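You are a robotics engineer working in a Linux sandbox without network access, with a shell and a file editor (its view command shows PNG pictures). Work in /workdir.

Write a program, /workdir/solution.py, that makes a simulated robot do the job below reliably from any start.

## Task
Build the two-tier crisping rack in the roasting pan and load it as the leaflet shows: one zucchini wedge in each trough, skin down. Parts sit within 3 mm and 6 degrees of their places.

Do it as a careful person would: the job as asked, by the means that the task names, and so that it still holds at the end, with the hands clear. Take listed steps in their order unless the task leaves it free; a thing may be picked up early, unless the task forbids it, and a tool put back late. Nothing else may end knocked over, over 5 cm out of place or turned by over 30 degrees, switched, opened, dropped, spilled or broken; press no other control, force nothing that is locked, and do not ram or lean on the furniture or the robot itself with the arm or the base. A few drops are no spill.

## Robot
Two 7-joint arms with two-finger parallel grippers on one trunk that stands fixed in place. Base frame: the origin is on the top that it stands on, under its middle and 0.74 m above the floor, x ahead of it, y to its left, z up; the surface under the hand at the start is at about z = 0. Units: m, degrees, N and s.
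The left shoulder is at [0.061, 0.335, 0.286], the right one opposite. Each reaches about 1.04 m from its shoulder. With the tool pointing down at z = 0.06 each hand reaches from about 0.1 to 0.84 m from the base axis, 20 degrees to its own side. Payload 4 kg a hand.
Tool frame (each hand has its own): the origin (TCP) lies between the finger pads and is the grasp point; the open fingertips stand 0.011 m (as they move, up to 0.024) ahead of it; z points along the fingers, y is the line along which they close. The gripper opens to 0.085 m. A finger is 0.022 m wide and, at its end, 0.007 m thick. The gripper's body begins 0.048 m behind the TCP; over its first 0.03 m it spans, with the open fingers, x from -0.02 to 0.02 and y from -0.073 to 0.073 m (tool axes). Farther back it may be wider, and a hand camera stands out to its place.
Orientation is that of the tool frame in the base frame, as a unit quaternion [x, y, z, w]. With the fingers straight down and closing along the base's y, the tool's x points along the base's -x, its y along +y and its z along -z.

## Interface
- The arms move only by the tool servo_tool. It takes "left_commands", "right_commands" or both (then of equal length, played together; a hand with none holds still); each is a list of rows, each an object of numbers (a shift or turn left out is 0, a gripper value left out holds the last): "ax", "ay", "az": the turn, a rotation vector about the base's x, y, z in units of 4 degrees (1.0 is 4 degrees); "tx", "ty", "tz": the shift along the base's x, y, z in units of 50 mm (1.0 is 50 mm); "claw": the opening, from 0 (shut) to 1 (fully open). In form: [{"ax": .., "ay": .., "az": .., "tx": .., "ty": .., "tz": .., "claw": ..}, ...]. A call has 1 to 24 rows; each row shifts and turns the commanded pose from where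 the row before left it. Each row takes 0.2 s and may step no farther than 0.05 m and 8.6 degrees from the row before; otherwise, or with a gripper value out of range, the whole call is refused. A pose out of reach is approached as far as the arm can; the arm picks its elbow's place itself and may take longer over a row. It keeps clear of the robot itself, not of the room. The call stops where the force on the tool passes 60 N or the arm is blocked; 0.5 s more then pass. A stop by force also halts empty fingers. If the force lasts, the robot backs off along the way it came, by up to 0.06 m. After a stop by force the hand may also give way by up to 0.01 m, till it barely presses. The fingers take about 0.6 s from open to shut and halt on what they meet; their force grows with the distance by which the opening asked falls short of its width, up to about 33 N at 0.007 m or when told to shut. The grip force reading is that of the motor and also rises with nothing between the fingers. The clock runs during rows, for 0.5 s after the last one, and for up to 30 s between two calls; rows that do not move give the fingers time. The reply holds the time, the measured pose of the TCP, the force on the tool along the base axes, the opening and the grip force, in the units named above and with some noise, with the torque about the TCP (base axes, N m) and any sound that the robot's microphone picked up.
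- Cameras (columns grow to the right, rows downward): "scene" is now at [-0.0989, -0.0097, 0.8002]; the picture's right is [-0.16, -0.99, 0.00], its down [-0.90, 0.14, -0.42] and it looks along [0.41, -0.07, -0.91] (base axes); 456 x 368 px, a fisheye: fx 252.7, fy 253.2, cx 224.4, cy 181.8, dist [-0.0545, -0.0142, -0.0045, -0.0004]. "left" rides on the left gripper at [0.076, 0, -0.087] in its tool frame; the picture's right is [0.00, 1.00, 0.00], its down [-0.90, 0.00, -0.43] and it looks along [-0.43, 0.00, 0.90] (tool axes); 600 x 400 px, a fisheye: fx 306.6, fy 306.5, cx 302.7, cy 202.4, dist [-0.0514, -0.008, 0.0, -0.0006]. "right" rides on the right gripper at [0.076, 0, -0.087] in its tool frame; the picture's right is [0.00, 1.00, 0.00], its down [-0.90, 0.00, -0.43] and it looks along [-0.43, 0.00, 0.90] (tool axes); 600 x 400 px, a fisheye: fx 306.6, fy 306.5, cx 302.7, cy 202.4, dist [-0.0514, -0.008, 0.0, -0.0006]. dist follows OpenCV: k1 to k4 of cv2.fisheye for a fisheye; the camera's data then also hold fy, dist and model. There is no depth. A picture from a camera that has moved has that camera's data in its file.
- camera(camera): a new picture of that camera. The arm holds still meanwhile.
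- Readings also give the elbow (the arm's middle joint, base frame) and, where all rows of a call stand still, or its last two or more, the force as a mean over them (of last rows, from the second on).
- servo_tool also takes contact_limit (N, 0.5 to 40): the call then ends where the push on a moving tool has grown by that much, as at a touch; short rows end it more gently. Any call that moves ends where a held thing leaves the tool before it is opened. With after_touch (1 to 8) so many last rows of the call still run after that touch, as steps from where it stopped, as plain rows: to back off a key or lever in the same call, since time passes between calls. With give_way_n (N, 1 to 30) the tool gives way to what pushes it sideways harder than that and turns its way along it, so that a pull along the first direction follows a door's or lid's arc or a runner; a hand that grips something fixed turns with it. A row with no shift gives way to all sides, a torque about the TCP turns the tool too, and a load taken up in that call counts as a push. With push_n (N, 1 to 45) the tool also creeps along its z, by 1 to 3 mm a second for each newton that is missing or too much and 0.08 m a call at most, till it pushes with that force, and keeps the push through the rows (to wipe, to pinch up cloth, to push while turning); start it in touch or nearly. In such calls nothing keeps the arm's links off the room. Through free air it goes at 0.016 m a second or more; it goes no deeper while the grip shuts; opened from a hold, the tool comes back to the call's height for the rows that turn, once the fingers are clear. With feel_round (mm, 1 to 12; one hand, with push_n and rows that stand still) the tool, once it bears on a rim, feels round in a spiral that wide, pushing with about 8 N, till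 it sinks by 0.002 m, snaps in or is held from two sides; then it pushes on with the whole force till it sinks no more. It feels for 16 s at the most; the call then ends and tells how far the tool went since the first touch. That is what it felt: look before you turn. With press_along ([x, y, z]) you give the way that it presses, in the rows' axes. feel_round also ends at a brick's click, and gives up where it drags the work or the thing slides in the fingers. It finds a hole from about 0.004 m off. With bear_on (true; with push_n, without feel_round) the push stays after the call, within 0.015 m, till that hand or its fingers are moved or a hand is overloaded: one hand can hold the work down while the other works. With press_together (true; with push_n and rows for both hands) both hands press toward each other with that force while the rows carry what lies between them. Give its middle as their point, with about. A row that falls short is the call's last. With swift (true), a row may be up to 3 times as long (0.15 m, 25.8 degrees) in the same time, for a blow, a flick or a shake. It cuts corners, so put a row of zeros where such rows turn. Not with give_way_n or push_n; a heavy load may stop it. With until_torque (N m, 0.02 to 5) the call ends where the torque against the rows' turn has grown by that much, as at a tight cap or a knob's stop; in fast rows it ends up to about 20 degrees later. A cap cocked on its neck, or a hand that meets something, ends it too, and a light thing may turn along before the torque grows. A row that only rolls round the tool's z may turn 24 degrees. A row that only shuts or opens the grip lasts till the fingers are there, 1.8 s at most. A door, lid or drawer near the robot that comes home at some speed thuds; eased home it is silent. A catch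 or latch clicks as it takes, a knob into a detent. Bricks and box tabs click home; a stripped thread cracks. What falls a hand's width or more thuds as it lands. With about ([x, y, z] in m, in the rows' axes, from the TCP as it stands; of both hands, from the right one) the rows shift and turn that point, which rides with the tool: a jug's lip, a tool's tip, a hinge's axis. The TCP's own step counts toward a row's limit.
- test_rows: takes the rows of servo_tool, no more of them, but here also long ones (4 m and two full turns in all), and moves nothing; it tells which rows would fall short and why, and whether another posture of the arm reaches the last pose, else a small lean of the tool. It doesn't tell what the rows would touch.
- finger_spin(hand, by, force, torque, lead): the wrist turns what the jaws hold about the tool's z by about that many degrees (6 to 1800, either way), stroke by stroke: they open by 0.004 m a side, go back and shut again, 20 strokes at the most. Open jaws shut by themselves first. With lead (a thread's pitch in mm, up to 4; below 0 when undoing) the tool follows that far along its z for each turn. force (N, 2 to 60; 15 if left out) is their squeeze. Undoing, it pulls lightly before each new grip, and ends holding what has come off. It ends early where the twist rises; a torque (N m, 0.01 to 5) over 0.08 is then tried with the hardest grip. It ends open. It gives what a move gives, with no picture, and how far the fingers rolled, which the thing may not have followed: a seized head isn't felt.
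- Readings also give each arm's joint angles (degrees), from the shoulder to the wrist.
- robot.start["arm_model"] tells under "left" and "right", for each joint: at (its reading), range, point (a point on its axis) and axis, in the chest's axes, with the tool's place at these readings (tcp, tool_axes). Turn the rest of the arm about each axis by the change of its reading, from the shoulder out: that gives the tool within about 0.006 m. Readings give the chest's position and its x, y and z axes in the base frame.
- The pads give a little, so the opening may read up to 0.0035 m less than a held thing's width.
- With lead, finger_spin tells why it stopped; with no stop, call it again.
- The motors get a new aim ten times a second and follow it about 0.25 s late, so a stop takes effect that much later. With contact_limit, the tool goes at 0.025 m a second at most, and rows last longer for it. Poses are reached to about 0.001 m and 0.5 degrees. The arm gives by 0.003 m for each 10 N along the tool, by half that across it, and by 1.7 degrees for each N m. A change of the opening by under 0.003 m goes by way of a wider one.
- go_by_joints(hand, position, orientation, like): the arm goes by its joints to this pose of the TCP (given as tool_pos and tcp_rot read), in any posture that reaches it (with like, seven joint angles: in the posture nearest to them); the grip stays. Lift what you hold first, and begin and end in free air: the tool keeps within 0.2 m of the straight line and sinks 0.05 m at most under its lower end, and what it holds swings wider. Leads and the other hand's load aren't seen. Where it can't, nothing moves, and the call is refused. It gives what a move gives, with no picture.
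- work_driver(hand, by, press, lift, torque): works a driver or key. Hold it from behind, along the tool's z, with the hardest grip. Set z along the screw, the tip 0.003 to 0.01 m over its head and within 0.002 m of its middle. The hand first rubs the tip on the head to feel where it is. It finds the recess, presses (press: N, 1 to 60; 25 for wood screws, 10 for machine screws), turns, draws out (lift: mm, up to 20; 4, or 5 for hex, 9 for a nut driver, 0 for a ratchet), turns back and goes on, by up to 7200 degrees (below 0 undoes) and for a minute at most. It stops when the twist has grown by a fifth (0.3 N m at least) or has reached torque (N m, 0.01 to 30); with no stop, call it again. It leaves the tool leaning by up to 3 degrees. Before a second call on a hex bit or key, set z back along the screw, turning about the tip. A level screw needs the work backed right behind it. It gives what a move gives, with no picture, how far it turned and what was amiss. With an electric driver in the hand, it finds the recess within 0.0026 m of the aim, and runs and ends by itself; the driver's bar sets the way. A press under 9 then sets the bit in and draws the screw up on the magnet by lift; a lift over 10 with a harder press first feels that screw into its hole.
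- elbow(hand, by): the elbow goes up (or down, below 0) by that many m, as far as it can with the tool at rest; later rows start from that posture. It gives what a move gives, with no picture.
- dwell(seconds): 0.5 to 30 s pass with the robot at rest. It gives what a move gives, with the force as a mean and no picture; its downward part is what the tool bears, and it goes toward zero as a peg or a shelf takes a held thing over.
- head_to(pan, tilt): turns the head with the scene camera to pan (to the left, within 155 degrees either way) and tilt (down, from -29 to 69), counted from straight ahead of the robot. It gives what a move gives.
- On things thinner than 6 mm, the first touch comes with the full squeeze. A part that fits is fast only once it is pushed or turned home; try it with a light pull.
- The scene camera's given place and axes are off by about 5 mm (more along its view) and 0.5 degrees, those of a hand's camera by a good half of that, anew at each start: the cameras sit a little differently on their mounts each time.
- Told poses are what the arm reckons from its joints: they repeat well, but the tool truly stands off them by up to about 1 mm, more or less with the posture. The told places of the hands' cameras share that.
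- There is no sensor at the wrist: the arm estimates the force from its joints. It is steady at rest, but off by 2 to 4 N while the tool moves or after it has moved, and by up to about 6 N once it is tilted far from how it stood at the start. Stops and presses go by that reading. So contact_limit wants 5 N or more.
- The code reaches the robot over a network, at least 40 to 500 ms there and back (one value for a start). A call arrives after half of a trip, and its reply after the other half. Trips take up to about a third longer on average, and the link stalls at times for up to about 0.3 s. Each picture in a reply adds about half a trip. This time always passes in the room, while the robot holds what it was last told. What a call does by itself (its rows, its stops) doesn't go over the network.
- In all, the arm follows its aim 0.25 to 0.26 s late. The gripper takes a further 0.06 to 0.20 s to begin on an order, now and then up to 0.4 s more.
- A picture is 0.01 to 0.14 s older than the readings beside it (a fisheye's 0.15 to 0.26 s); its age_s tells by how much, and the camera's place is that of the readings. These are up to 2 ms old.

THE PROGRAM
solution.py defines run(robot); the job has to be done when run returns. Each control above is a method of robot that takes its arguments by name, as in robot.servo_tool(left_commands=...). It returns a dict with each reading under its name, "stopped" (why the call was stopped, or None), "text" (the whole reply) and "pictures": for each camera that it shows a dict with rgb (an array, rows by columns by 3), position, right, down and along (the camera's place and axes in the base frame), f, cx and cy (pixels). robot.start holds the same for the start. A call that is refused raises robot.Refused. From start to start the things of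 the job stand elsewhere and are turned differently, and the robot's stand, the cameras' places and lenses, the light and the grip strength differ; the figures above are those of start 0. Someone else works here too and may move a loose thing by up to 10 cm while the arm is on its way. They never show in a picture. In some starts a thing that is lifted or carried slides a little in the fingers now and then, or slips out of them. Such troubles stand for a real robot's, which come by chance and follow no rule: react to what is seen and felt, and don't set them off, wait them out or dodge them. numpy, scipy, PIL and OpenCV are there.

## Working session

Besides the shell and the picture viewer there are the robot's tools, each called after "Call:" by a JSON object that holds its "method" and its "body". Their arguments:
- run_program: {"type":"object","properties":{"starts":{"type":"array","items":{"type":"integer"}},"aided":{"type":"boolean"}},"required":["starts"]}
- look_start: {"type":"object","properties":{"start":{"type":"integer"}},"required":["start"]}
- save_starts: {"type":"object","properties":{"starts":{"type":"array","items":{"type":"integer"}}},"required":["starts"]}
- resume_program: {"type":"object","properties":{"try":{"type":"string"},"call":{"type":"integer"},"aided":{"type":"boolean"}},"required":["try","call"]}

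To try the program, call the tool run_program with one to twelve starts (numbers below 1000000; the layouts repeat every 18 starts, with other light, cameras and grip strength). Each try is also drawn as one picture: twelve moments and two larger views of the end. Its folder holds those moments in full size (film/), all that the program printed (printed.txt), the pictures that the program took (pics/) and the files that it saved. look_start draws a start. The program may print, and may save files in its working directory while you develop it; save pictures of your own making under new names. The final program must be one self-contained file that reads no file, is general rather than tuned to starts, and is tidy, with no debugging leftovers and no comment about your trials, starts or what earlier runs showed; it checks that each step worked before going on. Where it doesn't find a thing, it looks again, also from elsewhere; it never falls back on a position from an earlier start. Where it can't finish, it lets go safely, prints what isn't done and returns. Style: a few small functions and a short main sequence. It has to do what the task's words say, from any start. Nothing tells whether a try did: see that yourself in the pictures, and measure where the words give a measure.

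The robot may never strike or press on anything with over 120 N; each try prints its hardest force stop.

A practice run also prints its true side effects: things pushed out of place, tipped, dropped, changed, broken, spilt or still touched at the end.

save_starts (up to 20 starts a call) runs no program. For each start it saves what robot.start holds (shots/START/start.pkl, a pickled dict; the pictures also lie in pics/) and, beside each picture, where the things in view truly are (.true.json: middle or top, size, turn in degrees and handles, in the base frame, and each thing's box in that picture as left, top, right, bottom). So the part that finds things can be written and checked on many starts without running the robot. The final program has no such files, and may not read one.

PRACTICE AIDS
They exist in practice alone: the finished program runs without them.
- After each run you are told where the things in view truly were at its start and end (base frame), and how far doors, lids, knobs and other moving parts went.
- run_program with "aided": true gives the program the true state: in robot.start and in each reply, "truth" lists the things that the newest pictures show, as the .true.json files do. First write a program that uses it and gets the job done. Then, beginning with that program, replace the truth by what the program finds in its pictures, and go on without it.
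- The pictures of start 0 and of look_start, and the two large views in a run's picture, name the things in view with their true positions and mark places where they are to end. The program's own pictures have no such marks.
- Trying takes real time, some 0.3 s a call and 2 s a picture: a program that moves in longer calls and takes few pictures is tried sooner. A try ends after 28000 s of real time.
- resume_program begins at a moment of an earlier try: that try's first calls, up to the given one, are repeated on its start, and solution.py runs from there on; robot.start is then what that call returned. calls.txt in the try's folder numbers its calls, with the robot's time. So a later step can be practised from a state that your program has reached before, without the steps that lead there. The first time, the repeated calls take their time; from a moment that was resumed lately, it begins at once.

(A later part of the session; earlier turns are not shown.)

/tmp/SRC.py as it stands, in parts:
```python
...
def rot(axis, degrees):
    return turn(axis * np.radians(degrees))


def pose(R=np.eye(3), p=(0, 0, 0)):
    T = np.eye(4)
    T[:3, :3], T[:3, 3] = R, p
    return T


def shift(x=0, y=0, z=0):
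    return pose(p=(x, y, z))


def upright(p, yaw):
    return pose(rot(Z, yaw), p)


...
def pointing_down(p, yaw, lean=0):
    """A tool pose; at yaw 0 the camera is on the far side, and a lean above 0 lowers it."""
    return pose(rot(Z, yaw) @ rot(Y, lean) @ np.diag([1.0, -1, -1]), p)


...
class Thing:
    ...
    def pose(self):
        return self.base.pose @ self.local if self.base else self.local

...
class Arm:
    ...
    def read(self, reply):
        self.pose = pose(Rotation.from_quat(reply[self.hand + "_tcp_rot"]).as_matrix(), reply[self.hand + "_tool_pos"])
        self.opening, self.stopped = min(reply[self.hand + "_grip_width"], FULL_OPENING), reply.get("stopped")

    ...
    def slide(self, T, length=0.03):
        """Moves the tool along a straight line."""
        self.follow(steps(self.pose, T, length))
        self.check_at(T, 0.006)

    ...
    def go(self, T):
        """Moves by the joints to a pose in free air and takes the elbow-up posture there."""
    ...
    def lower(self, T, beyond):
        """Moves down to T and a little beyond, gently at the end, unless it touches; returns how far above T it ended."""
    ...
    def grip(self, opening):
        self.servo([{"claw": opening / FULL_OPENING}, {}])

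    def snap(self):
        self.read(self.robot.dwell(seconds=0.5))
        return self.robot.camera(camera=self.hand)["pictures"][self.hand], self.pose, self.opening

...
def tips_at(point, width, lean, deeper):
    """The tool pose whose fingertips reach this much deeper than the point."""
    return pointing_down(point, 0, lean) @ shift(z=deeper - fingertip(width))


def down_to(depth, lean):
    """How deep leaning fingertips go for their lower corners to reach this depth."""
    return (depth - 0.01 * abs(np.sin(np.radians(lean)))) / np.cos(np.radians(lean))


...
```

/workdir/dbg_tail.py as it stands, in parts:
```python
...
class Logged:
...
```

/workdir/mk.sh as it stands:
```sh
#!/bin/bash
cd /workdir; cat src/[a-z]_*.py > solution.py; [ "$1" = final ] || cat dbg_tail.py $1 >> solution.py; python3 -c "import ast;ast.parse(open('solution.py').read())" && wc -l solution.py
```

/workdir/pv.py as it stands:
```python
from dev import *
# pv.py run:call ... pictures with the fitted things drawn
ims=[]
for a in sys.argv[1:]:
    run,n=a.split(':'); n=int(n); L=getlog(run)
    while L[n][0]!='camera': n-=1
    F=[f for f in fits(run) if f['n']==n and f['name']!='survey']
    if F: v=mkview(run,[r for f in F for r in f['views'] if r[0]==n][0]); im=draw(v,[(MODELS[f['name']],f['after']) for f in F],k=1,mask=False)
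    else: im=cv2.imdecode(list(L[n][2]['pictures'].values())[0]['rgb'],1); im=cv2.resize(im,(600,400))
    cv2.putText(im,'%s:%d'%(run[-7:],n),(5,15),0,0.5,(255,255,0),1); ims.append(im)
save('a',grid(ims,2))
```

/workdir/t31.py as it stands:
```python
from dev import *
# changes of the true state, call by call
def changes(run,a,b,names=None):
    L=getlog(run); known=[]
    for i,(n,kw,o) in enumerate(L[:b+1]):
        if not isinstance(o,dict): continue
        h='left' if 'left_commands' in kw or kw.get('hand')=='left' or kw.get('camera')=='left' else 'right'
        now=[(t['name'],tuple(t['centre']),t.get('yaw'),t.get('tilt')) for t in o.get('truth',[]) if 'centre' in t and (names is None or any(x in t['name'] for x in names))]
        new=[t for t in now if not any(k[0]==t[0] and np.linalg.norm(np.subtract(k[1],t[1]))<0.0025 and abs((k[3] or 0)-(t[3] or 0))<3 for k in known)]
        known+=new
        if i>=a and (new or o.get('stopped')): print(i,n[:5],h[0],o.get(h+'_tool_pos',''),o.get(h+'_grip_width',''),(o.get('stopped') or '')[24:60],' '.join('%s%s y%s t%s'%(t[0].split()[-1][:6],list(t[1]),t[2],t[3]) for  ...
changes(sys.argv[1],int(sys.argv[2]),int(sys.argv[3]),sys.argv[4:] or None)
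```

```bash
cd /workdir; python3 rs.py 030 2>&1 | cut -c1-200
```

```text
== 030_start8 L8 1090  1597 END | The rack is built and loaded. | worst 4.1 mm 0 deg t[0,0,28]:[1,2,0] y0 t0 t[0,0,90]:[2,2,0] y0 t0 p[-48,-120,43]:[2,1,0] y0 t0 p[48,-120,43]:[2,2,0] y0 t0 w[0,87,26]
     197   302 TROUBLE the wedge has slid too far in the fingers
     197   302 PUTBACK
     278   427 SHOVE tray right seated open 0.022 [0.319, 0.274, 0.004] [-0.6, -0.7, 0.0] 0
     308   472 SHOVE tray right seated open 0.022 [0.318, 0.275, 0.004] [0.6, -1.4, 0.0] 0
     338   517 SHOVE wedge left seated open 0.000 [0.324, 0.362, 0.011] [-6.2, 0.0, 0.0] 0
     387   585 TROUBLE the wedge has slid too far in the fingers
     387   585 PUTBACK
     511   761 SHOVE tray right seated open 0.022 [0.319, 0.272, 0.004] [-0.8, -0.7, 0.0] -1
     541   806 SHOVE tray right seated open 0.022 [0.319, 0.271, 0.004] [-0.8, 2.2, 0.0] 0
     571   852 SHOVE tray right seated open 0.022 [0.319, 0.274, 0.004] [-0.4, 0.2, 0.0] 0
     601   896 SHOVE wedge left seated open 0.023 [0.321, 0.363, 0.011] [0.0, 0.0, 0.0] 0
     756  1124 SHOVE tray right seated open 0.022 [0.318, 0.274, 0.004] [-0.2, -2.6, 0.0] 0
     786  1170 SHOVE tray right seated open 0.022 [0.318, 0.272, 0.004] [0.2, -1.2, 0.0] 0
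     816  1215 SHOVE tray right seated open 0.022 [0.318, 0.271, 0.004] [0.2, 2.7, 0.0] 0
     1033  1521 SHOVE tray right seated open 0.022 [0.32, 0.273, 0.066] [-0.3, 1.0, 0.0] 0
     1062  1563 SHOVE wedge left seated open 0.000 [0.326, 0.363, 0.073] [-6.2, 0.0, 0.0] 0
== 030_start9 L9 1369  1993 END | Not done: wedge on the upper tray missing. | worst 2.8 mm 1 deg w[0,-87,88]:[-3,-1,0] y-1 t0 w[0,87,88]:[-1,2,0] y0 t0
     215   353 SHOVE tray left seated open 0.022 [0.336, -0.032, 0.004] [0.2, -1.7, 0.0] 0
     408   674 SHOVE tray right seated open 0.022 [0.336, -0.032, 0.066] [-0.1, 1.8, 0.0] 1
     523   871 SHOVE wedge right loose open 0.016 [0.475, 0.208, -0.0] [0.0, 12.0, 0.0] 0
     580   960 SHOVE tray right seated open 0.022 [0.337, -0.032, 0.065] [-0.2, 1.5, 0.0] 1
     607   993 SHOVE tray right seated open 0.022 [0.337, -0.032, 0.065] [-0.6, 2.1, 0.0] 1
     634  1026 SHOVE tray right seated open 0.022 [0.337, -0.032, 0.065] [-0.5, 1.8, 0.0] 1
     661  1059 SHOVE wedge right seated open 0.023 [0.337, 0.002, 0.074] [0.0, 0.0, 0.0] 0
     688  1090 TROUBLE the wedge on the upper tray is not in its place
     754  1180 found ro0.73 pl0.66 le0.70 tr0.78 we0.89 we0.89 we0.83 we0.85 po0.46 po0.47 po0.41 po0.58 tr0.53 we0.90 we0.88 we0.89 cl0.00
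     762  1199 SHOVE tray right seated open 0.022 [0.337, -0.032, 0.065] [-0.3, 1.5, 0.0] 1
     789  1231 SHOVE tray right seated open 0.022 [0.337, -0.032, 0.065] [-0.4, 1.6, 0.0] 1
     816  1263 SHOVE tray right seated open 0.022 [0.337, -0.031, 0.065] [-0.6, 1.6, 0.0] 1
     824  1272 TROUBLE the tray is not where it was
     897  1369 found ro0.62 pl0.72 le0.67 tr0.78 we0.89 we0.89 we0.83 we0.85 po0.46 po0.47 po0.41 po0.58 tr0.32 we0.91 we0.89 we0.90 cl0.00
     905  1388 SHOVE tray right seated open 0.022 [0.337, -0.031, 0.065] [-0.4, 1.6, 0.0] 1
     932  1421 SHOVE tray right seated open 0.022 [0.337, -0.031, 0.065] [-0.4, 1.5, 0.0] 1
     959  1453 SHOVE tray right seated open 0.022 [0.337, -0.031, 0.065] [-0.6, 1.6, 0.0] 1
     986  1486 TROUBLE no wedge can be taken
     1040  1565 found ro0.62 pl0.67 le0.79 tr0.78 we0.89 we0.89 we0.83 we0.85 po0.46 po0.47 po0.41 po0.58 tr0.49 we0.91 we0.85 we0.90 cl0.00
     1048  1584 SHOVE tray right seated open 0.022 [0.337, -0.031, 0.065] [-0.5, 1.7, 0.0] 1
     1075  1618 SHOVE tray right seated open 0.022 [0.337, -0.031, 0.065] [-0.7, 1.4, 0.0] 1
     1102  1650 SHOVE tray right seated open 0.022 [0.337, -0.032, 0.065] [-0.3, 1.6, 0.0] 1
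     1129  1682 SHOVE wedge right seated open 0.023 [0.336, 0.003, 0.074] [0.0, 0.0, 0.0] 0
     1157  1715 SHOVE wedge right seated open 0.000 [0.342, -0.119, 0.074] [-6.0, 0.0, 0.0] 0
     1184  1748 SHOVE wedge right seated open 0.023 [0.335, 0.006, 0.072] [0.0, 0.0, 0.0] 0
     1211  1779 TROUBLE no wedge can be taken
     1277  1868 found ro0.75 pl0.65 le0.78 tr0.78 we0.89 we0.89 we0.83 we0.85 po0.46 po0.47 po0.41 po0.58 tr0.49 we0.91 we0.89 we0.90 cl0.00
     1285  1888 SHOVE tray right seated open 0.022 [0.337, -0.032, 0.065] [-0.4, 1.6, 0.0] 1
     1312  1920 SHOVE tray right seated open 0.022 [0.337, -0.031, 0.064] [-0.5, 1.8, 0.0] 1
     1339  1952 SHOVE tray right seated open 0.022 [0.337, -0.031, 0.064] [-0.4, 1.7, 0.0] 1
     1366  1984 TROUBLE no wedge can be taken
== 030_start11 L11 1103  1805 END | Not done: wedge on the upper tray missing. | worst 2.9 mm 1 deg p[-48,-120,43]:[1,-2,0] y0 t0 p[-48,120,43]:[0,-2,0] y0 t0 p[48,-120,43]:[2,-2,0] y0 t0 w[0,-87,26]:
     166   278 TROUBLE the fingers landed on something beside the wedge
     232   369 found ro0.67 pl0.48 le0.84 tr0.70 we0.88 we0.86 tr0.66 we0.92 we0.88 we0.87 we0.83 we0.77 po0.61 po0.61 po0.58 po0.47 cl0.00
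     254   433 TROUBLE the wedge slipped in the fingers
     320   531 found ro0.73 pl0.53 le0.86 tr0.84 we0.90 we0.88 tr0.64 we0.93 we0.90 we0.86 we0.83 we0.76 po0.65 po0.63 po0.43 po0.41 cl0.00
     396   676 SHOVE wedge right seated open 0.023 [0.313, 0.311, 0.011] [0.0, 0.0, 0.0] 0
     550   936 SHOVE tray right seated open 0.022 [0.324, 0.223, 0.004] [-1.2, -0.5, 0.0] 0
     579   979 SHOVE tray right seated open 0.022 [0.323, 0.22, 0.004] [-0.9, 0.9, 0.0] 0
     607  1017 SHOVE tray right seated open 0.022 [0.323, 0.22, 0.004] [-1.3, 1.2, 0.0] 0
     757  1259 TROUBLE no wedge can be taken
     817  1348 found ro0.73 pl0.47 le0.84 tr0.72 we0.90 we0.83 we0.86 we0.89 po0.44 po0.37 po0.47 po0.54 tr0.63 we0.88 we0.86 we0.89 cl0.00
     826  1368 SHOVE tray right seated open 0.022 [0.324, 0.221, 0.066] [0.7, 1.5, 0.0] 0
     855  1416 SHOVE tray right seated open 0.022 [0.324, 0.222, 0.066] [0.3, 1.4, 0.0] 0
     884  1465 TROUBLE no wedge can be taken
     949  1556 found ro0.86 pl0.50 le0.78 tr0.72 we0.90 we0.83 we0.86 we0.89 po0.44 po0.37 po0.47 po0.54 tr0.63 we0.87 we0.91 we0.87 cl0.00
     958  1580 TROUBLE no wedge can be taken
     1023  1668 found ro0.90 pl0.53 le0.82 tr0.72 we0.90 we0.83 we0.86 we0.89 po0.44 po0.37 po0.47 po0.54 tr0.62 we0.82 we0.90 we0.87 cl0.00
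     1032  1690 TROUBLE no wedge can be taken
     1091  1776 found ro0.78 pl0.49 le0.85 tr0.72 we0.90 we0.83 we0.86 we0.89 po0.44 po0.37 po0.47 po0.54 tr0.62 we0.80 we0.89 we0.87 cl0.00
     1100  1797 TROUBLE no wedge can be taken
== 030_start12 L12 670  1111 END | The rack is built and loaded. | worst 2.3 mm 1 deg w[0,87,26]:[2,1,0] y-1 t0
     224   389 SHOVE tray right seated open 0.022 [0.281, 0.077, 0.004] [-0.2, -2.8, 0.0] 0
     481   815 TROUBLE the fingers landed on something beside the wedge
     555   927 SHOVE tray right seated open 0.022 [0.281, 0.074, 0.066] [-0.1, 1.6, 0.0] 0
     611  1010 SHOVE wedge left loose open 0.016 [0.205, 0.51, 0.001] [0.0, 30.0, 0.0] 0
== 030_start13 L13 1062  1702 END | The rack is built and loaded. | worst 3.1 mm 1 deg p[-48,-120,43]:[3,-1,0] y0 t0 p[48,-120,43]:[3,0,0] y0 t0 w[0,-87,26]:[2,-1,0] y1 t0
     194   326 TROUBLE the right hand did not get there: stopped in row 8 (right hand): the held thing left the tool; the commanded pose is 
     195   327 PUTBACK
     310   510 SHOVE tray left seated open 0.022 [0.305, -0.027, 0.004] [-0.6, -4.2, 0.0] 0
     339   557 SHOVE tray left seated open 0.022 [0.303, -0.03, 0.004] [1.0, -1.4, 0.0] 0
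     367   592 SHOVE tray left seated open 0.022 [0.304, -0.03, 0.004] [0.1, -0.9, 0.0] -1
     395   627 SHOVE wedge left seated open 0.023 [0.305, -0.07, 0.012] [0.0, 0.0, 0.0] 0
     423   662 SHOVE wedge left seated open 0.023 [0.304, -0.064, 0.012] [0.0, 0.0, 0.0] 0
     575   901 SHOVE tray left seated open 0.022 [0.304, -0.03, 0.004] [0.5, -0.6, 0.0] 0
     604   947 SHOVE tray left seated open 0.022 [0.304, -0.03, 0.004] [0.5, -1.0, 0.0] 0
     632   983 SHOVE tray left seated open 0.022 [0.305, -0.03, 0.003] [-0.1, -0.3, 0.0] -1
     756  1188 SHOVE wedge right loose open 0.016 [0.473, 0.254, -0.0] [0.0, 19.0, 0.0] 0
     805  1279 DRAW right cost 2.9 [0.331, 0.448, 0.015] yaw 85 lean 28 helper 16
     828  1341 TROUBLE the left hand did not get there: it fell short
     830  1344 PUTBACK
     915  1482 SHOVE tray right seated open 0.022 [0.305, -0.032, 0.066] [0.7, 1.8, 0.0] 0
     942  1514 SHOVE tray right seated open 0.022 [0.306, -0.031, 0.066] [-0.5, 1.4, 0.0] 0
     969  1546 SHOVE wedge left seated open 0.000 [0.309, -0.117, 0.075] [6.2, 0.0, 0.0] 0
     997  1591 SHOVE wedge left seated open 0.000 [0.308, -0.118, 0.072] [5.9, 0.0, 0.0] 0
== 030_start14 L14 1198  1774 END | Not done: wedge on the upper tray missing. | worst 3.2 mm 180 deg p[48,120,43]:[1,-1,0] y0 t180 w[0,-87,26]:[-1,-2,0] y0 t0 w[0,-87,88]:[-3,-1,0] y0 t0 w[0,-36,88]:
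      68   108 TROUBLE the tray is not where it was
     165   245 SHOVE tray right seated open 0.022 [0.313, 0.176, 0.004] [-1.8, -0.5, 0.0] 0
     316   458 SHOVE tray right seated open 0.022 [0.31, 0.174, 0.004] [0.1, 3.9, 0.0] 0
     345   498 SHOVE tray right seated open 0.022 [0.312, 0.177, 0.004] [-0.7, -2.2, 0.0] 0
     388   560 TROUBLE the left hand did not get there: stopped in row 8 (left hand): the held thing left the tool; the commanded pose is no
     600   894 SHOVE tray right seated open 0.022 [0.311, 0.177, 0.004] [-0.2, -1.4, 0.0] 0
     721  1061 SHOVE wedge left loose open 0.016 [0.249, 0.612, -0.001] [0.0, 19.0, 0.0] 0
     769  1135 SHOVE wedge right loose open 0.016 [0.39, 0.451, 0.007] [0.0, -6.0, 0.0] 12
     802  1198 TROUBLE the fingers landed on something beside the wedge
     870  1297 SHOVE tray right seated open 0.022 [0.311, 0.173, 0.066] [1.1, 2.4, 0.0] 0
     910  1351 TROUBLE the right hand did not get there: stopped in row 4 (right hand): the held thing left the tool; the commanded pose is 
     911  1352 PUTBACK
     996  1483 TROUBLE the fingers landed on something beside the wedge
     1076  1591 SHOVE tray right seated open 0.022 [0.312, 0.174, 0.066] [-0.1, 1.1, 0.0] 0
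     1114  1642 TROUBLE the fingers landed on something beside the wedge
     1194  1765 TROUBLE the fingers landed on something beside the wedge
```

```bash
cd /workdir && grep -E "PICK|TROUBLE|found" runs/030_start9/notes.txt | cut -c1-140 | head -20; grep -E "PICK|TROUBLE|found" runs/030_start11/notes.txt | cut -c1-140 | head -8; python3 t31.py 030_start9 400 700 shirt | cut -c1-200;  python3 t31.py 030_start11 60 330 shirt | cut -c1-200
```

```text
 54    75 found ro0.00 pl0.59 le0.79 tr0.72 tr0.69 we0.94 we0.94 we0.92 we0.92 we0.91 we0.90 we0.85 we0.76 po0.71 po0.68 po0.62 po0.54 cl0.0
 54    75 PICK tray right cost 0.2 [0.418, -0.35, 0.011] yaw -0 lean 0 off 0 -> lower tray [0.0, 0.0]
 90   140 PICK wedge left cost 0.4 [0.491, 0.318, 0.008] yaw 23 lean 0 off 0 -> wedge on the lower tray [0.0, -0.087]
119   190 PICK wedge right cost 0.7 [0.261, 0.32, 0.012] yaw 138 lean 0 off 0 -> wedge on the lower tray [0.0, 0.087]
149   248 PICK wedge right cost 2.8 [0.114, 0.063, -0.001] yaw 89 lean 0 off 0 -> wedge on the lower tray [0.0, 0.036]
177   291 PICK wedge right cost 3.0 [0.319, 0.199, 0.012] yaw 133 lean 0 off 0 -> wedge on the lower tray [0.0, -0.036]
244   399 PICK post left cost 0.2 [0.208, -0.17, 0.035] yaw 0 lean 0 off 0 -> post [0.048, -0.12]
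273   445 PICK post left cost 0.2 [0.141, -0.184, 0.037] yaw -30 lean 0 off 0 -> post [-0.048, -0.12]
302   492 PICK post right cost 0.6 [0.478, -0.171, 0.036] yaw 90 lean 0 off 0 -> post [-0.048, 0.12]
331   541 PICK post left cost 0.4 [0.486, -0.133, 0.036] yaw -150 lean 0 off 0 -> post [0.048, 0.12]
369   607 PICK tray left cost 0.5 [0.281, -0.35, 0.012] yaw -180 lean 10 off -2 -> upper tray [0.0, 0.0]
436   717 PICK wedge left cost 0.9 [0.41, 0.432, 0.001] yaw -44 lean 7 off 0 -> wedge on the upper tray [0.0, 0.087]
465   768 PICK wedge right cost 2.6 [0.143, 0.239, -0.002] yaw 78 lean 7 off -30 -> wedge on the upper tray [0.0, -0.087]
494   820 PICK wedge right cost 4.0 [0.27, 0.437, 0.003] yaw 106 lean 14 off -21 -> wedge on the upper tray [0.0, 0.036]
542   906 PICK wedge right cost 3.9 [0.484, 0.21, 0.0] yaw 96 lean 0 off -10 -> wedge on the upper tray [0.0, -0.036]
688  1090 TROUBLE the wedge on the upper tray is not in its place
754  1180 found ro0.73 pl0.66 le0.70 tr0.78 we0.89 we0.89 we0.83 we0.85 po0.46 po0.47 po0.41 po0.58 tr0.53 we0.90 we0.88 we0.89 cl0.00
824  1272 TROUBLE the tray is not where it was
897  1369 found ro0.62 pl0.72 le0.67 tr0.78 we0.89 we0.89 we0.83 we0.85 po0.46 po0.47 po0.41 po0.58 tr0.32 we0.91 we0.89 we0.90 cl0.00
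986  1486 TROUBLE no wedge can be taken
 60    97 found ro0.00 pl0.63 le0.81 tr0.65 tr0.61 we0.93 we0.92 we0.91 we0.89 we0.89 we0.88 we0.87 we0.77 po0.64 po0.58 po0.57 po0.47 cl0.0
 60    97 PICK tray right cost 0.1 [0.418, -0.101, 0.01] yaw 0 lean 0 off 0 -> lower tray [0.0, 0.0]
 96   165 PICK wedge left cost 0.7 [0.248, 0.684, 0.006] yaw 50 lean 0 off 0 -> wedge on the lower tray [0.0, -0.087]
126   215 PICK wedge left cost 1.1 [0.378, 0.499, 0.012] yaw 4 lean 7 off 10 -> wedge on the lower tray [0.0, 0.087]
154   258 PICK wedge left cost 3.0 [0.386, 0.55, 0.011] yaw -4 lean 0 off 0 -> wedge on the lower tray [0.0, -0.036]
166   278 TROUBLE the fingers landed on something beside the wedge
232   369 found ro0.67 pl0.48 le0.84 tr0.70 we0.88 we0.86 tr0.66 we0.92 we0.88 we0.87 we0.83 we0.77 po0.61 po0.61 po0.58 po0.47 cl0.00
240   399 PICK wedge left cost 2.8 [0.382, 0.545, 0.012] yaw 170 lean 0 off 0 -> wedge on the lower tray [0.0, -0.036]
508 servo r [0.2734, 0.4021, 0.1599] 0.0304  t-shir[0.274, 0.525, 0.041] yNone tNone
510 servo r [0.273, 0.0026, 0.1588] 0.0304  t-shir[0.329, 0.164, 0.049] yNone tNone
513 servo r [0.3113, 0.0083, 0.1441] 0.0304  t-shir[0.335, 0.163, 0.048] yNone tNone
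517 servo r [0.312, 0.0061, 0.1107] 0.0304  t-shir[0.336, 0.16, 0.047] yNone tNone
111 servo l [0.2531, 0.6908, 0.1614] 0.0304  t-shir[0.28, 0.777, 0.045] yNone tNone
128 go_by l [0.4005, 0.4921, 0.2303] 0.0853  t-shir[0.363, 0.669, 0.027] yNone tNone
165 servo l [0.3878, 0.5491, 0.0415] 0.0357  t-shir[0.363, 0.669, 0.024] yNone tNone
166 servo l [0.3873, 0.5485, 0.0389] 0.036 and): the force on the tool changed  
```

```bash
cd /workdir && python3 pv.py 030_start9:503 030_start9:512 030_start11:105 030_start11:112 030_start11:131 030_start13:830 && python3 -c "
import cv2;im=cv2.imread('v/a.png');cv2.imwrite('v/a.png',cv2.resize(im,None,fx=0.8,fy=0.8,interpolation=cv2.INTER_AREA))"
```

```text
(no output)
```

View /workdir/v/a.png

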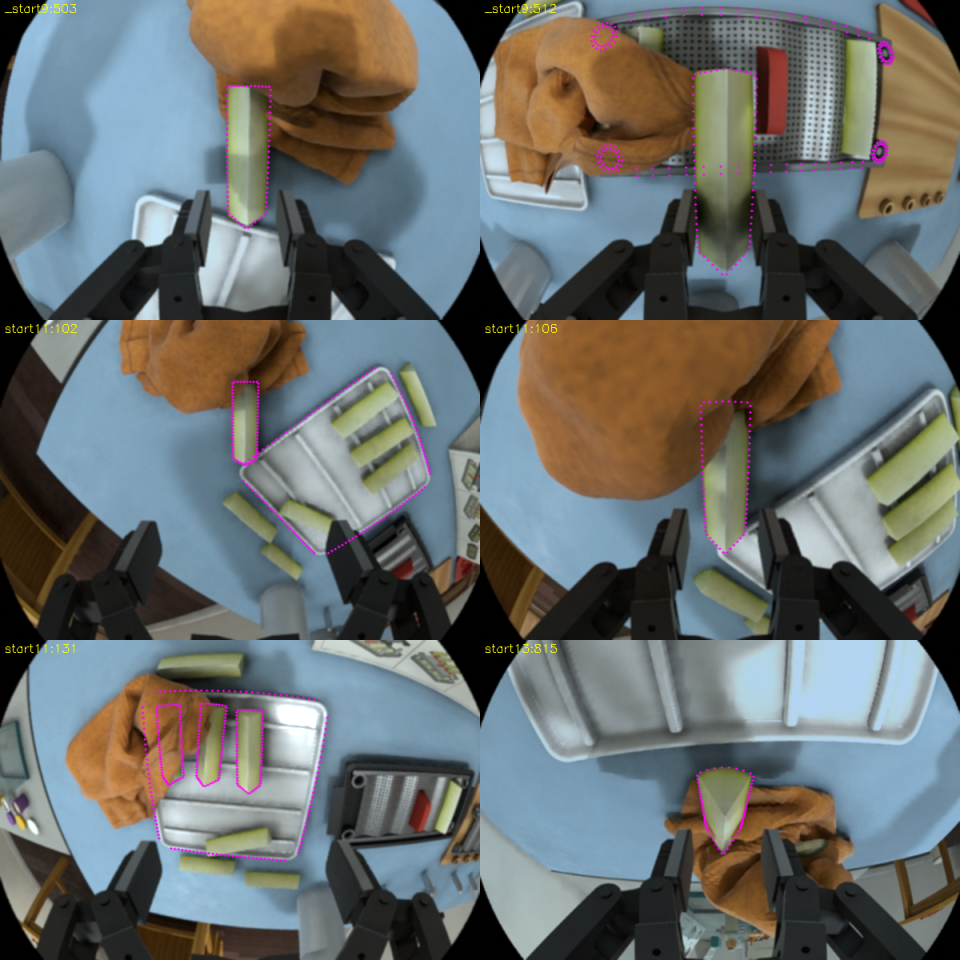

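```bash
cd /workdir && cat > x11.py <<'E'

def run(robot):
    global _R
    _R = robot = Logged(robot)
    arm = Arm(robot, 'left'); arm.gain = 1.0
    arm.check_at = lambda *a: None
    def truth(name): return [t for t in robot.latest['truth'] if t['name'] == name]
    arm.go(pointing_down((0.35, 0.55, 0.33), 90)); arm.snap()
    c = np.array(truth('orange t-shirt')[0]['centre']); s0 = truth('orange t-shirt')[0]
    arm.go(pointing_down((0.35, c[1] - 0.1, 0.25), 90)); arm.snap()
    w = min(truth('zucchini wedge'), key=lambda t: np.linalg.norm(c - t['centre']))
    a = rot(Z, w['yaw'] + 90) @ X
    a *= np.sign(a @ (np.array(w['centre']) - c))
    W = upright(np.array(w['centre']) * [1, 1, 0], np.degrees(np.arctan2(-a[1], -a[0])))
    ims = []
    def state(tag):
        p, _, _ = arm.snap(); tr = robot.latest['truth']; r = robot.dwell(seconds=0.5); arm.read(r)
        s = [t for t in tr if 'shirt' in t['name']]; k = min([t for t in tr if 'wedge' in t['name']], key=lambda t: np.linalg.norm(arm.pose[:3, 3] - t['centre']))
        print(tag, s and ((s[0]['centre'] - c) * 1000).round().tolist(), k['tilt'], arm.opening, r['left_contact_force'])
        im = cv2.resize(p['rgb'][:, 100:500], (200, 200), interpolation=cv2.INTER_AREA); cv2.putText(im, tag, (5, 15), 0, 0.5, (255, 255, 0), 1); ims.append(im)
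        cv2.imwrite('strip.png', np.hstack(ims)[..., ::-1])
    grasp = tips_at((-0.018, 0, 0.003), 0.031, -20, down_to(0, -20)); tool = W @ grasp
    arm.go(shift(z=0.2) @ tool); arm.grip(0.036); arm.slide(shift(z=0.05) @ tool); print('gap', arm.lower(tool, 0.001)); arm.grip(0.0262)
    state('grip')
    for x, z in ((-0.012, 0.013), (-0.03, 0.018), (-0.05, 0.02), (-0.08, 0.025)):
        arm.slide(W @ shift(x, 0, z) @ grasp, 0.002); state('%.3f' % x)
    arm.slide(shift(z=0.05) @ arm.pose, 0.005); state('up')
E
./mk.sh x11.py
```

```text
1587 solution.py
```

Call:
{"method": "run_program", "body": {"starts": [9,11,7], "aided": true}}

```text
start 9: the program ran to its end; ended at 59 s after 35 calls; force stops 0; side effects: kid tee was pushed out of place; ck wedge4 is still touched; picture: runs/031_start9/film.png
truly, at the start (base frame, m): roasting pan middle [0.336, -0.032, 0.012], turned -87.0 degrees; trough tray middle [0.28, -0.35, 0.036], turned -90.0 degrees; zucchini wedge middle [0.259, 0.32, 0.028], turned -131.0 degrees; zucchini wedge middle [0.143, 0.238, 0.015], turned 169.0 degrees; zucchini wedge middle [0.318, 0.199, 0.028], turned 43.0 degrees; zucchini wedge middle [0.114, 0.062, 0.015], turned -1.0 degrees; trough tray middle [0.418, -0.35, 0.036], turned -90.0 degrees; zucchini wedge middle [0.269, 0.436, 0.017], turned 17.0 degrees; zucchini wedge middle [0.492, 0.318, 0.022], turned -67.0 degrees; zucchini wedge middle [0.472, 0.208, 0.015], turned 6.0 degrees; zucchini wedge middle [0.408, 0.432, 0.015], turned -134.0 degrees; rack post middle [0.485, -0.133, 0.037], turned -10.0 degrees; rack post middle [0.477, -0.171, 0.037], turned 9.0 degrees; rack post middle [0.141, -0.185, 0.037], turned 64.0 degrees; rack post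 middle [0.208, -0.17, 0.037], turned 151.0 degrees; leaflet middle [0.613, -0.018, 0.133], turned -91.0 degrees
truly, at the end (base frame, m): roasting pan middle [0.336, -0.032, 0.012], turned -87.0 degrees; trough tray middle [0.28, -0.35, 0.036], turned -90.0 degrees; zucchini wedge middle [0.259, 0.312, 0.028], turned -131.0 degrees; zucchini wedge middle [0.143, 0.238, 0.015], turned 169.0 degrees; zucchini wedge middle [0.319, 0.192, 0.028], turned 45.0 degrees; zucchini wedge middle [0.114, 0.062, 0.015], turned -1.0 degrees; trough tray middle [0.418, -0.35, 0.036], turned -90.0 degrees; zucchini wedge middle [0.291, 0.359, 0.093], turned 17.0 degrees; zucchini wedge middle [0.493, 0.315, 0.022], turned -64.0 degrees; zucchini wedge middle [0.472, 0.208, 0.015], turned 6.0 degrees; zucchini wedge middle [0.408, 0.432, 0.015], turned -134.0 degrees; rack post middle [0.485, -0.133, 0.037], turned -10.0 degrees; rack post middle [0.477, -0.171, 0.037], turned 9.0 degrees; rack post middle [0.141, -0.185, 0.037], turned 64.0 degrees; rack post middle [0.208, -0.17, 0.037], turned 151.0 degrees; draining platter middle [0.32, 0.26, 0.008], turned -89.0 degrees
gap -0.0011521214566802933
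grip [0.0, 0.0, 0.0] 3 0.0304 [-0.2, -0.7, -0.5]
-0.012 [0.0, -2.0, 0.0] 3 0.0304 [-0.1, 0.8, -0.2]
-0.030 [] 3 0.0304 [0.2, 0.1, -0.2]
-0.050 [] 2 0.0304 [0.5, -1.2, -1.5]
-0.080 [] 3 0.0304 [-0.4, 0.0, -1.1]
up [] 3 0.0304 [-0.9, 0.3, -2.0]

start 11: the program crashed; ended at 5 s after 3 calls; force stops 0; side effects: none; picture: runs/031_start11/film.png
truly, at the start (base frame, m): roasting pan middle [0.321, 0.224, 0.012], turned -83.0 degrees; trough tray middle [0.28, -0.1, 0.036], turned -90.0 degrees; zucchini wedge middle [0.154, 0.561, 0.015], turned -179.0 degrees; zucchini wedge middle [0.25, 0.687, 0.023], turned -40.0 degrees; zucchini wedge middle [0.131, 0.441, 0.015], turned -179.0 degrees; zucchini wedge middle [0.482, 0.565, 0.015], turned -179.0 degrees; trough tray middle [0.418, -0.1, 0.036], turned -90.0 degrees; zucchini wedge middle [0.384, 0.605, 0.028], turned -89.0 degrees; zucchini wedge middle [0.383, 0.549, 0.028], turned -94.0 degrees; zucchini wedge middle [0.378, 0.5, 0.028], turned -87.0 degrees; zucchini wedge middle [0.229, 0.507, 0.028], turned -158.0 degrees; rack post middle [0.096, -0.209, 0.037], turned -124.0 degrees; rack post middle [0.099, 0.181, 0.037], turned 39.0 degrees; rack post middle [0.122, -0.075, 0.037], turned 104.0 degrees; rack post middle [0.139, 0.074, 0.037], turned 155.0 degrees; orange t-shirt middle [0.282, 0.786, 0.032], its own corners (two of the hem, then the upper outer ends) [[0.361, 0.79, 0.001], [0.289, 0.782, 0.001], [0.233, 0.884, 0.001], [0.335, 0.708, 0.001]], the middle of its top edge [0.198, 0.808, 0.005], 20% lying open
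truly, at the end (base frame, m): roasting pan middle [0.321, 0.224, 0.012], turned -83.0 degrees; trough tray middle [0.28, -0.1, 0.036], turned -90.0 degrees; zucchini wedge middle [0.154, 0.561, 0.015], turned -179.0 degrees; zucchini wedge middle [0.25, 0.687, 0.023], turned -40.0 degrees; zucchini wedge middle [0.131, 0.441, 0.015], turned -179.0 degrees; zucchini wedge middle [0.482, 0.565, 0.015], turned -179.0 degrees; trough tray middle [0.418, -0.1, 0.036], turned -90.0 degrees; zucchini wedge middle [0.384, 0.605, 0.028], turned -89.0 degrees; zucchini wedge middle [0.383, 0.549, 0.028], turned -94.0 degrees; zucchini wedge middle [0.378, 0.5, 0.028], turned -87.0 degrees; zucchini wedge middle [0.229, 0.507, 0.028], turned -158.0 degrees; rack post middle [0.096, -0.209, 0.037], turned -124.0 degrees; rack post middle [0.099, 0.181, 0.037], turned 39.0 degrees; rack post middle [0.122, -0.075, 0.037], turned 104.0 degrees; rack post middle [0.139, 0.074, 0.037], turned 155.0 degrees; draining platter middle [0.32, 0.525, 0.008], turned -90.0 degrees
Traceback (most recent call last):
  File "solution.py", line 1569, in run
    c = np.array(truth('orange t-shirt')[0]['centre']); s0 = truth('orange t-shirt')[0]
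                 ~~~~~~~~~~~~~~~~~~~~~~~^^^
IndexError: list index out of range

start 7: the program ran to its end; ended at 63 s after 35 calls; force stops 0; side effects: ck wedge5 is still touched; picture: runs/031_start7/film.png
truly, at the start (base frame, m): roasting pan middle [0.294, 0.073, 0.012], turned -87.0 degrees; trough tray middle [0.28, -0.25, 0.036], turned -90.0 degrees; zucchini wedge middle [0.372, 0.515, 0.015], turned 98.0 degrees; zucchini wedge middle [0.117, 0.22, 0.015], turned -155.0 degrees; zucchini wedge middle [0.387, 0.396, 0.02], turned -176.0 degrees; zucchini wedge middle [0.223, 0.299, 0.028], turned 131.0 degrees; trough tray middle [0.418, -0.25, 0.036], turned -90.0 degrees; zucchini wedge middle [0.16, 0.415, 0.015], turned 10.0 degrees; zucchini wedge middle [0.26, 0.542, 0.023], turned -167.0 degrees; zucchini wedge middle [0.467, 0.268, 0.015], turned 179.0 degrees; zucchini wedge middle [0.458, 0.141, 0.015], turned 172.0 degrees; rack post middle [0.186, -0.411, 0.037], turned 113.0 degrees; rack post middle [0.144, -0.347, 0.037], turned -144.0 degrees; rack post middle [0.183, -0.104, 0.037], turned 147.0 degrees; rack post middle [0.109, -0.053, 0.037], turned -173.0 degrees; leaflet middle [0.61, 0.075, 0.133], turned -90.0 degrees
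truly, at the end (base frame, m): roasting pan middle [0.294, 0.073, 0.012], turned -87.0 degrees; trough tray middle [0.28, -0.25, 0.036], turned -90.0 degrees; zucchini wedge middle [0.372, 0.515, 0.015], turned 98.0 degrees; zucchini wedge middle [0.117, 0.22, 0.015], turned -155.0 degrees; zucchini wedge middle [0.387, 0.396, 0.02], turned -176.0 degrees; zucchini wedge middle [0.223, 0.299, 0.028], turned 131.0 degrees; trough tray middle [0.418, -0.25, 0.036], turned -90.0 degrees; zucchini wedge middle [0.16, 0.415, 0.015], turned 10.0 degrees; zucchini wedge middle [0.279, 0.463, 0.098], turned -167.0 degrees; zucchini wedge middle [0.467, 0.268, 0.015], turned 179.0 degrees; zucchini wedge middle [0.458, 0.141, 0.015], turned 172.0 degrees; rack post middle [0.186, -0.411, 0.037], turned 113.0 degrees; rack post middle [0.144, -0.347, 0.037], turned -144.0 degrees; rack post middle [0.183, -0.104, 0.037], turned 147.0 degrees; rack post middle [0.109, -0.053, 0.037], turned -173.0 degrees; draining platter middle [0.32, 0.375, 0.008], turned -90.0 degrees
gap -0.0012521214566802927
grip [0.0, 0.0, 0.0] 8 0.0304 [1.6, 1.7, 1.5]
-0.012 [0.0, 0.0, 0.0] 8 0.0304 [-2.3, 1.7, -1.5]
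-0.030 [] 8 0.0304 [0.3, 2.8, -3.1]
-0.050 [] 8 0.0299 [-0.3, 2.9, -0.3]
-0.080 [] 8 0.0299 [0.7, 1.7, -2.2]
up [] 8 0.0299 [0.5, 0.6, 0.0]
```

```bash
cd /workdir && python3 -c "
import cv2,numpy as np
cv2.imwrite('v/a.png',np.vstack([cv2.imread('runs/031_start%d/strip.png'%s) for s in (9,11,7)]))"
```

```text
[ WARN:0@0.016] global loadsave.cpp:275 findDecoder imread_('runs/031_start11/strip.png'): can't open/read file: check file path/integrity
Traceback (most recent call last):
  File "<string>", line 3, in <module>
    cv2.imwrite('v/a.png',np.vstack([cv2.imread('runs/031_start%d/strip.png'%s) for s in (9,11,7)]))
                          ~~~~~~~~~^^^^^^^^^^^^^^^^^^^^^^^^^^^^^^^^^^^^^^^^^^^^^^^^^^^^^^^^^^^^^^^^
ValueError: all the input arrays must have same number of dimensions, but the array at index 0 has 3 dimension(s) and the array at index 1 has 2 dimension(s)
```

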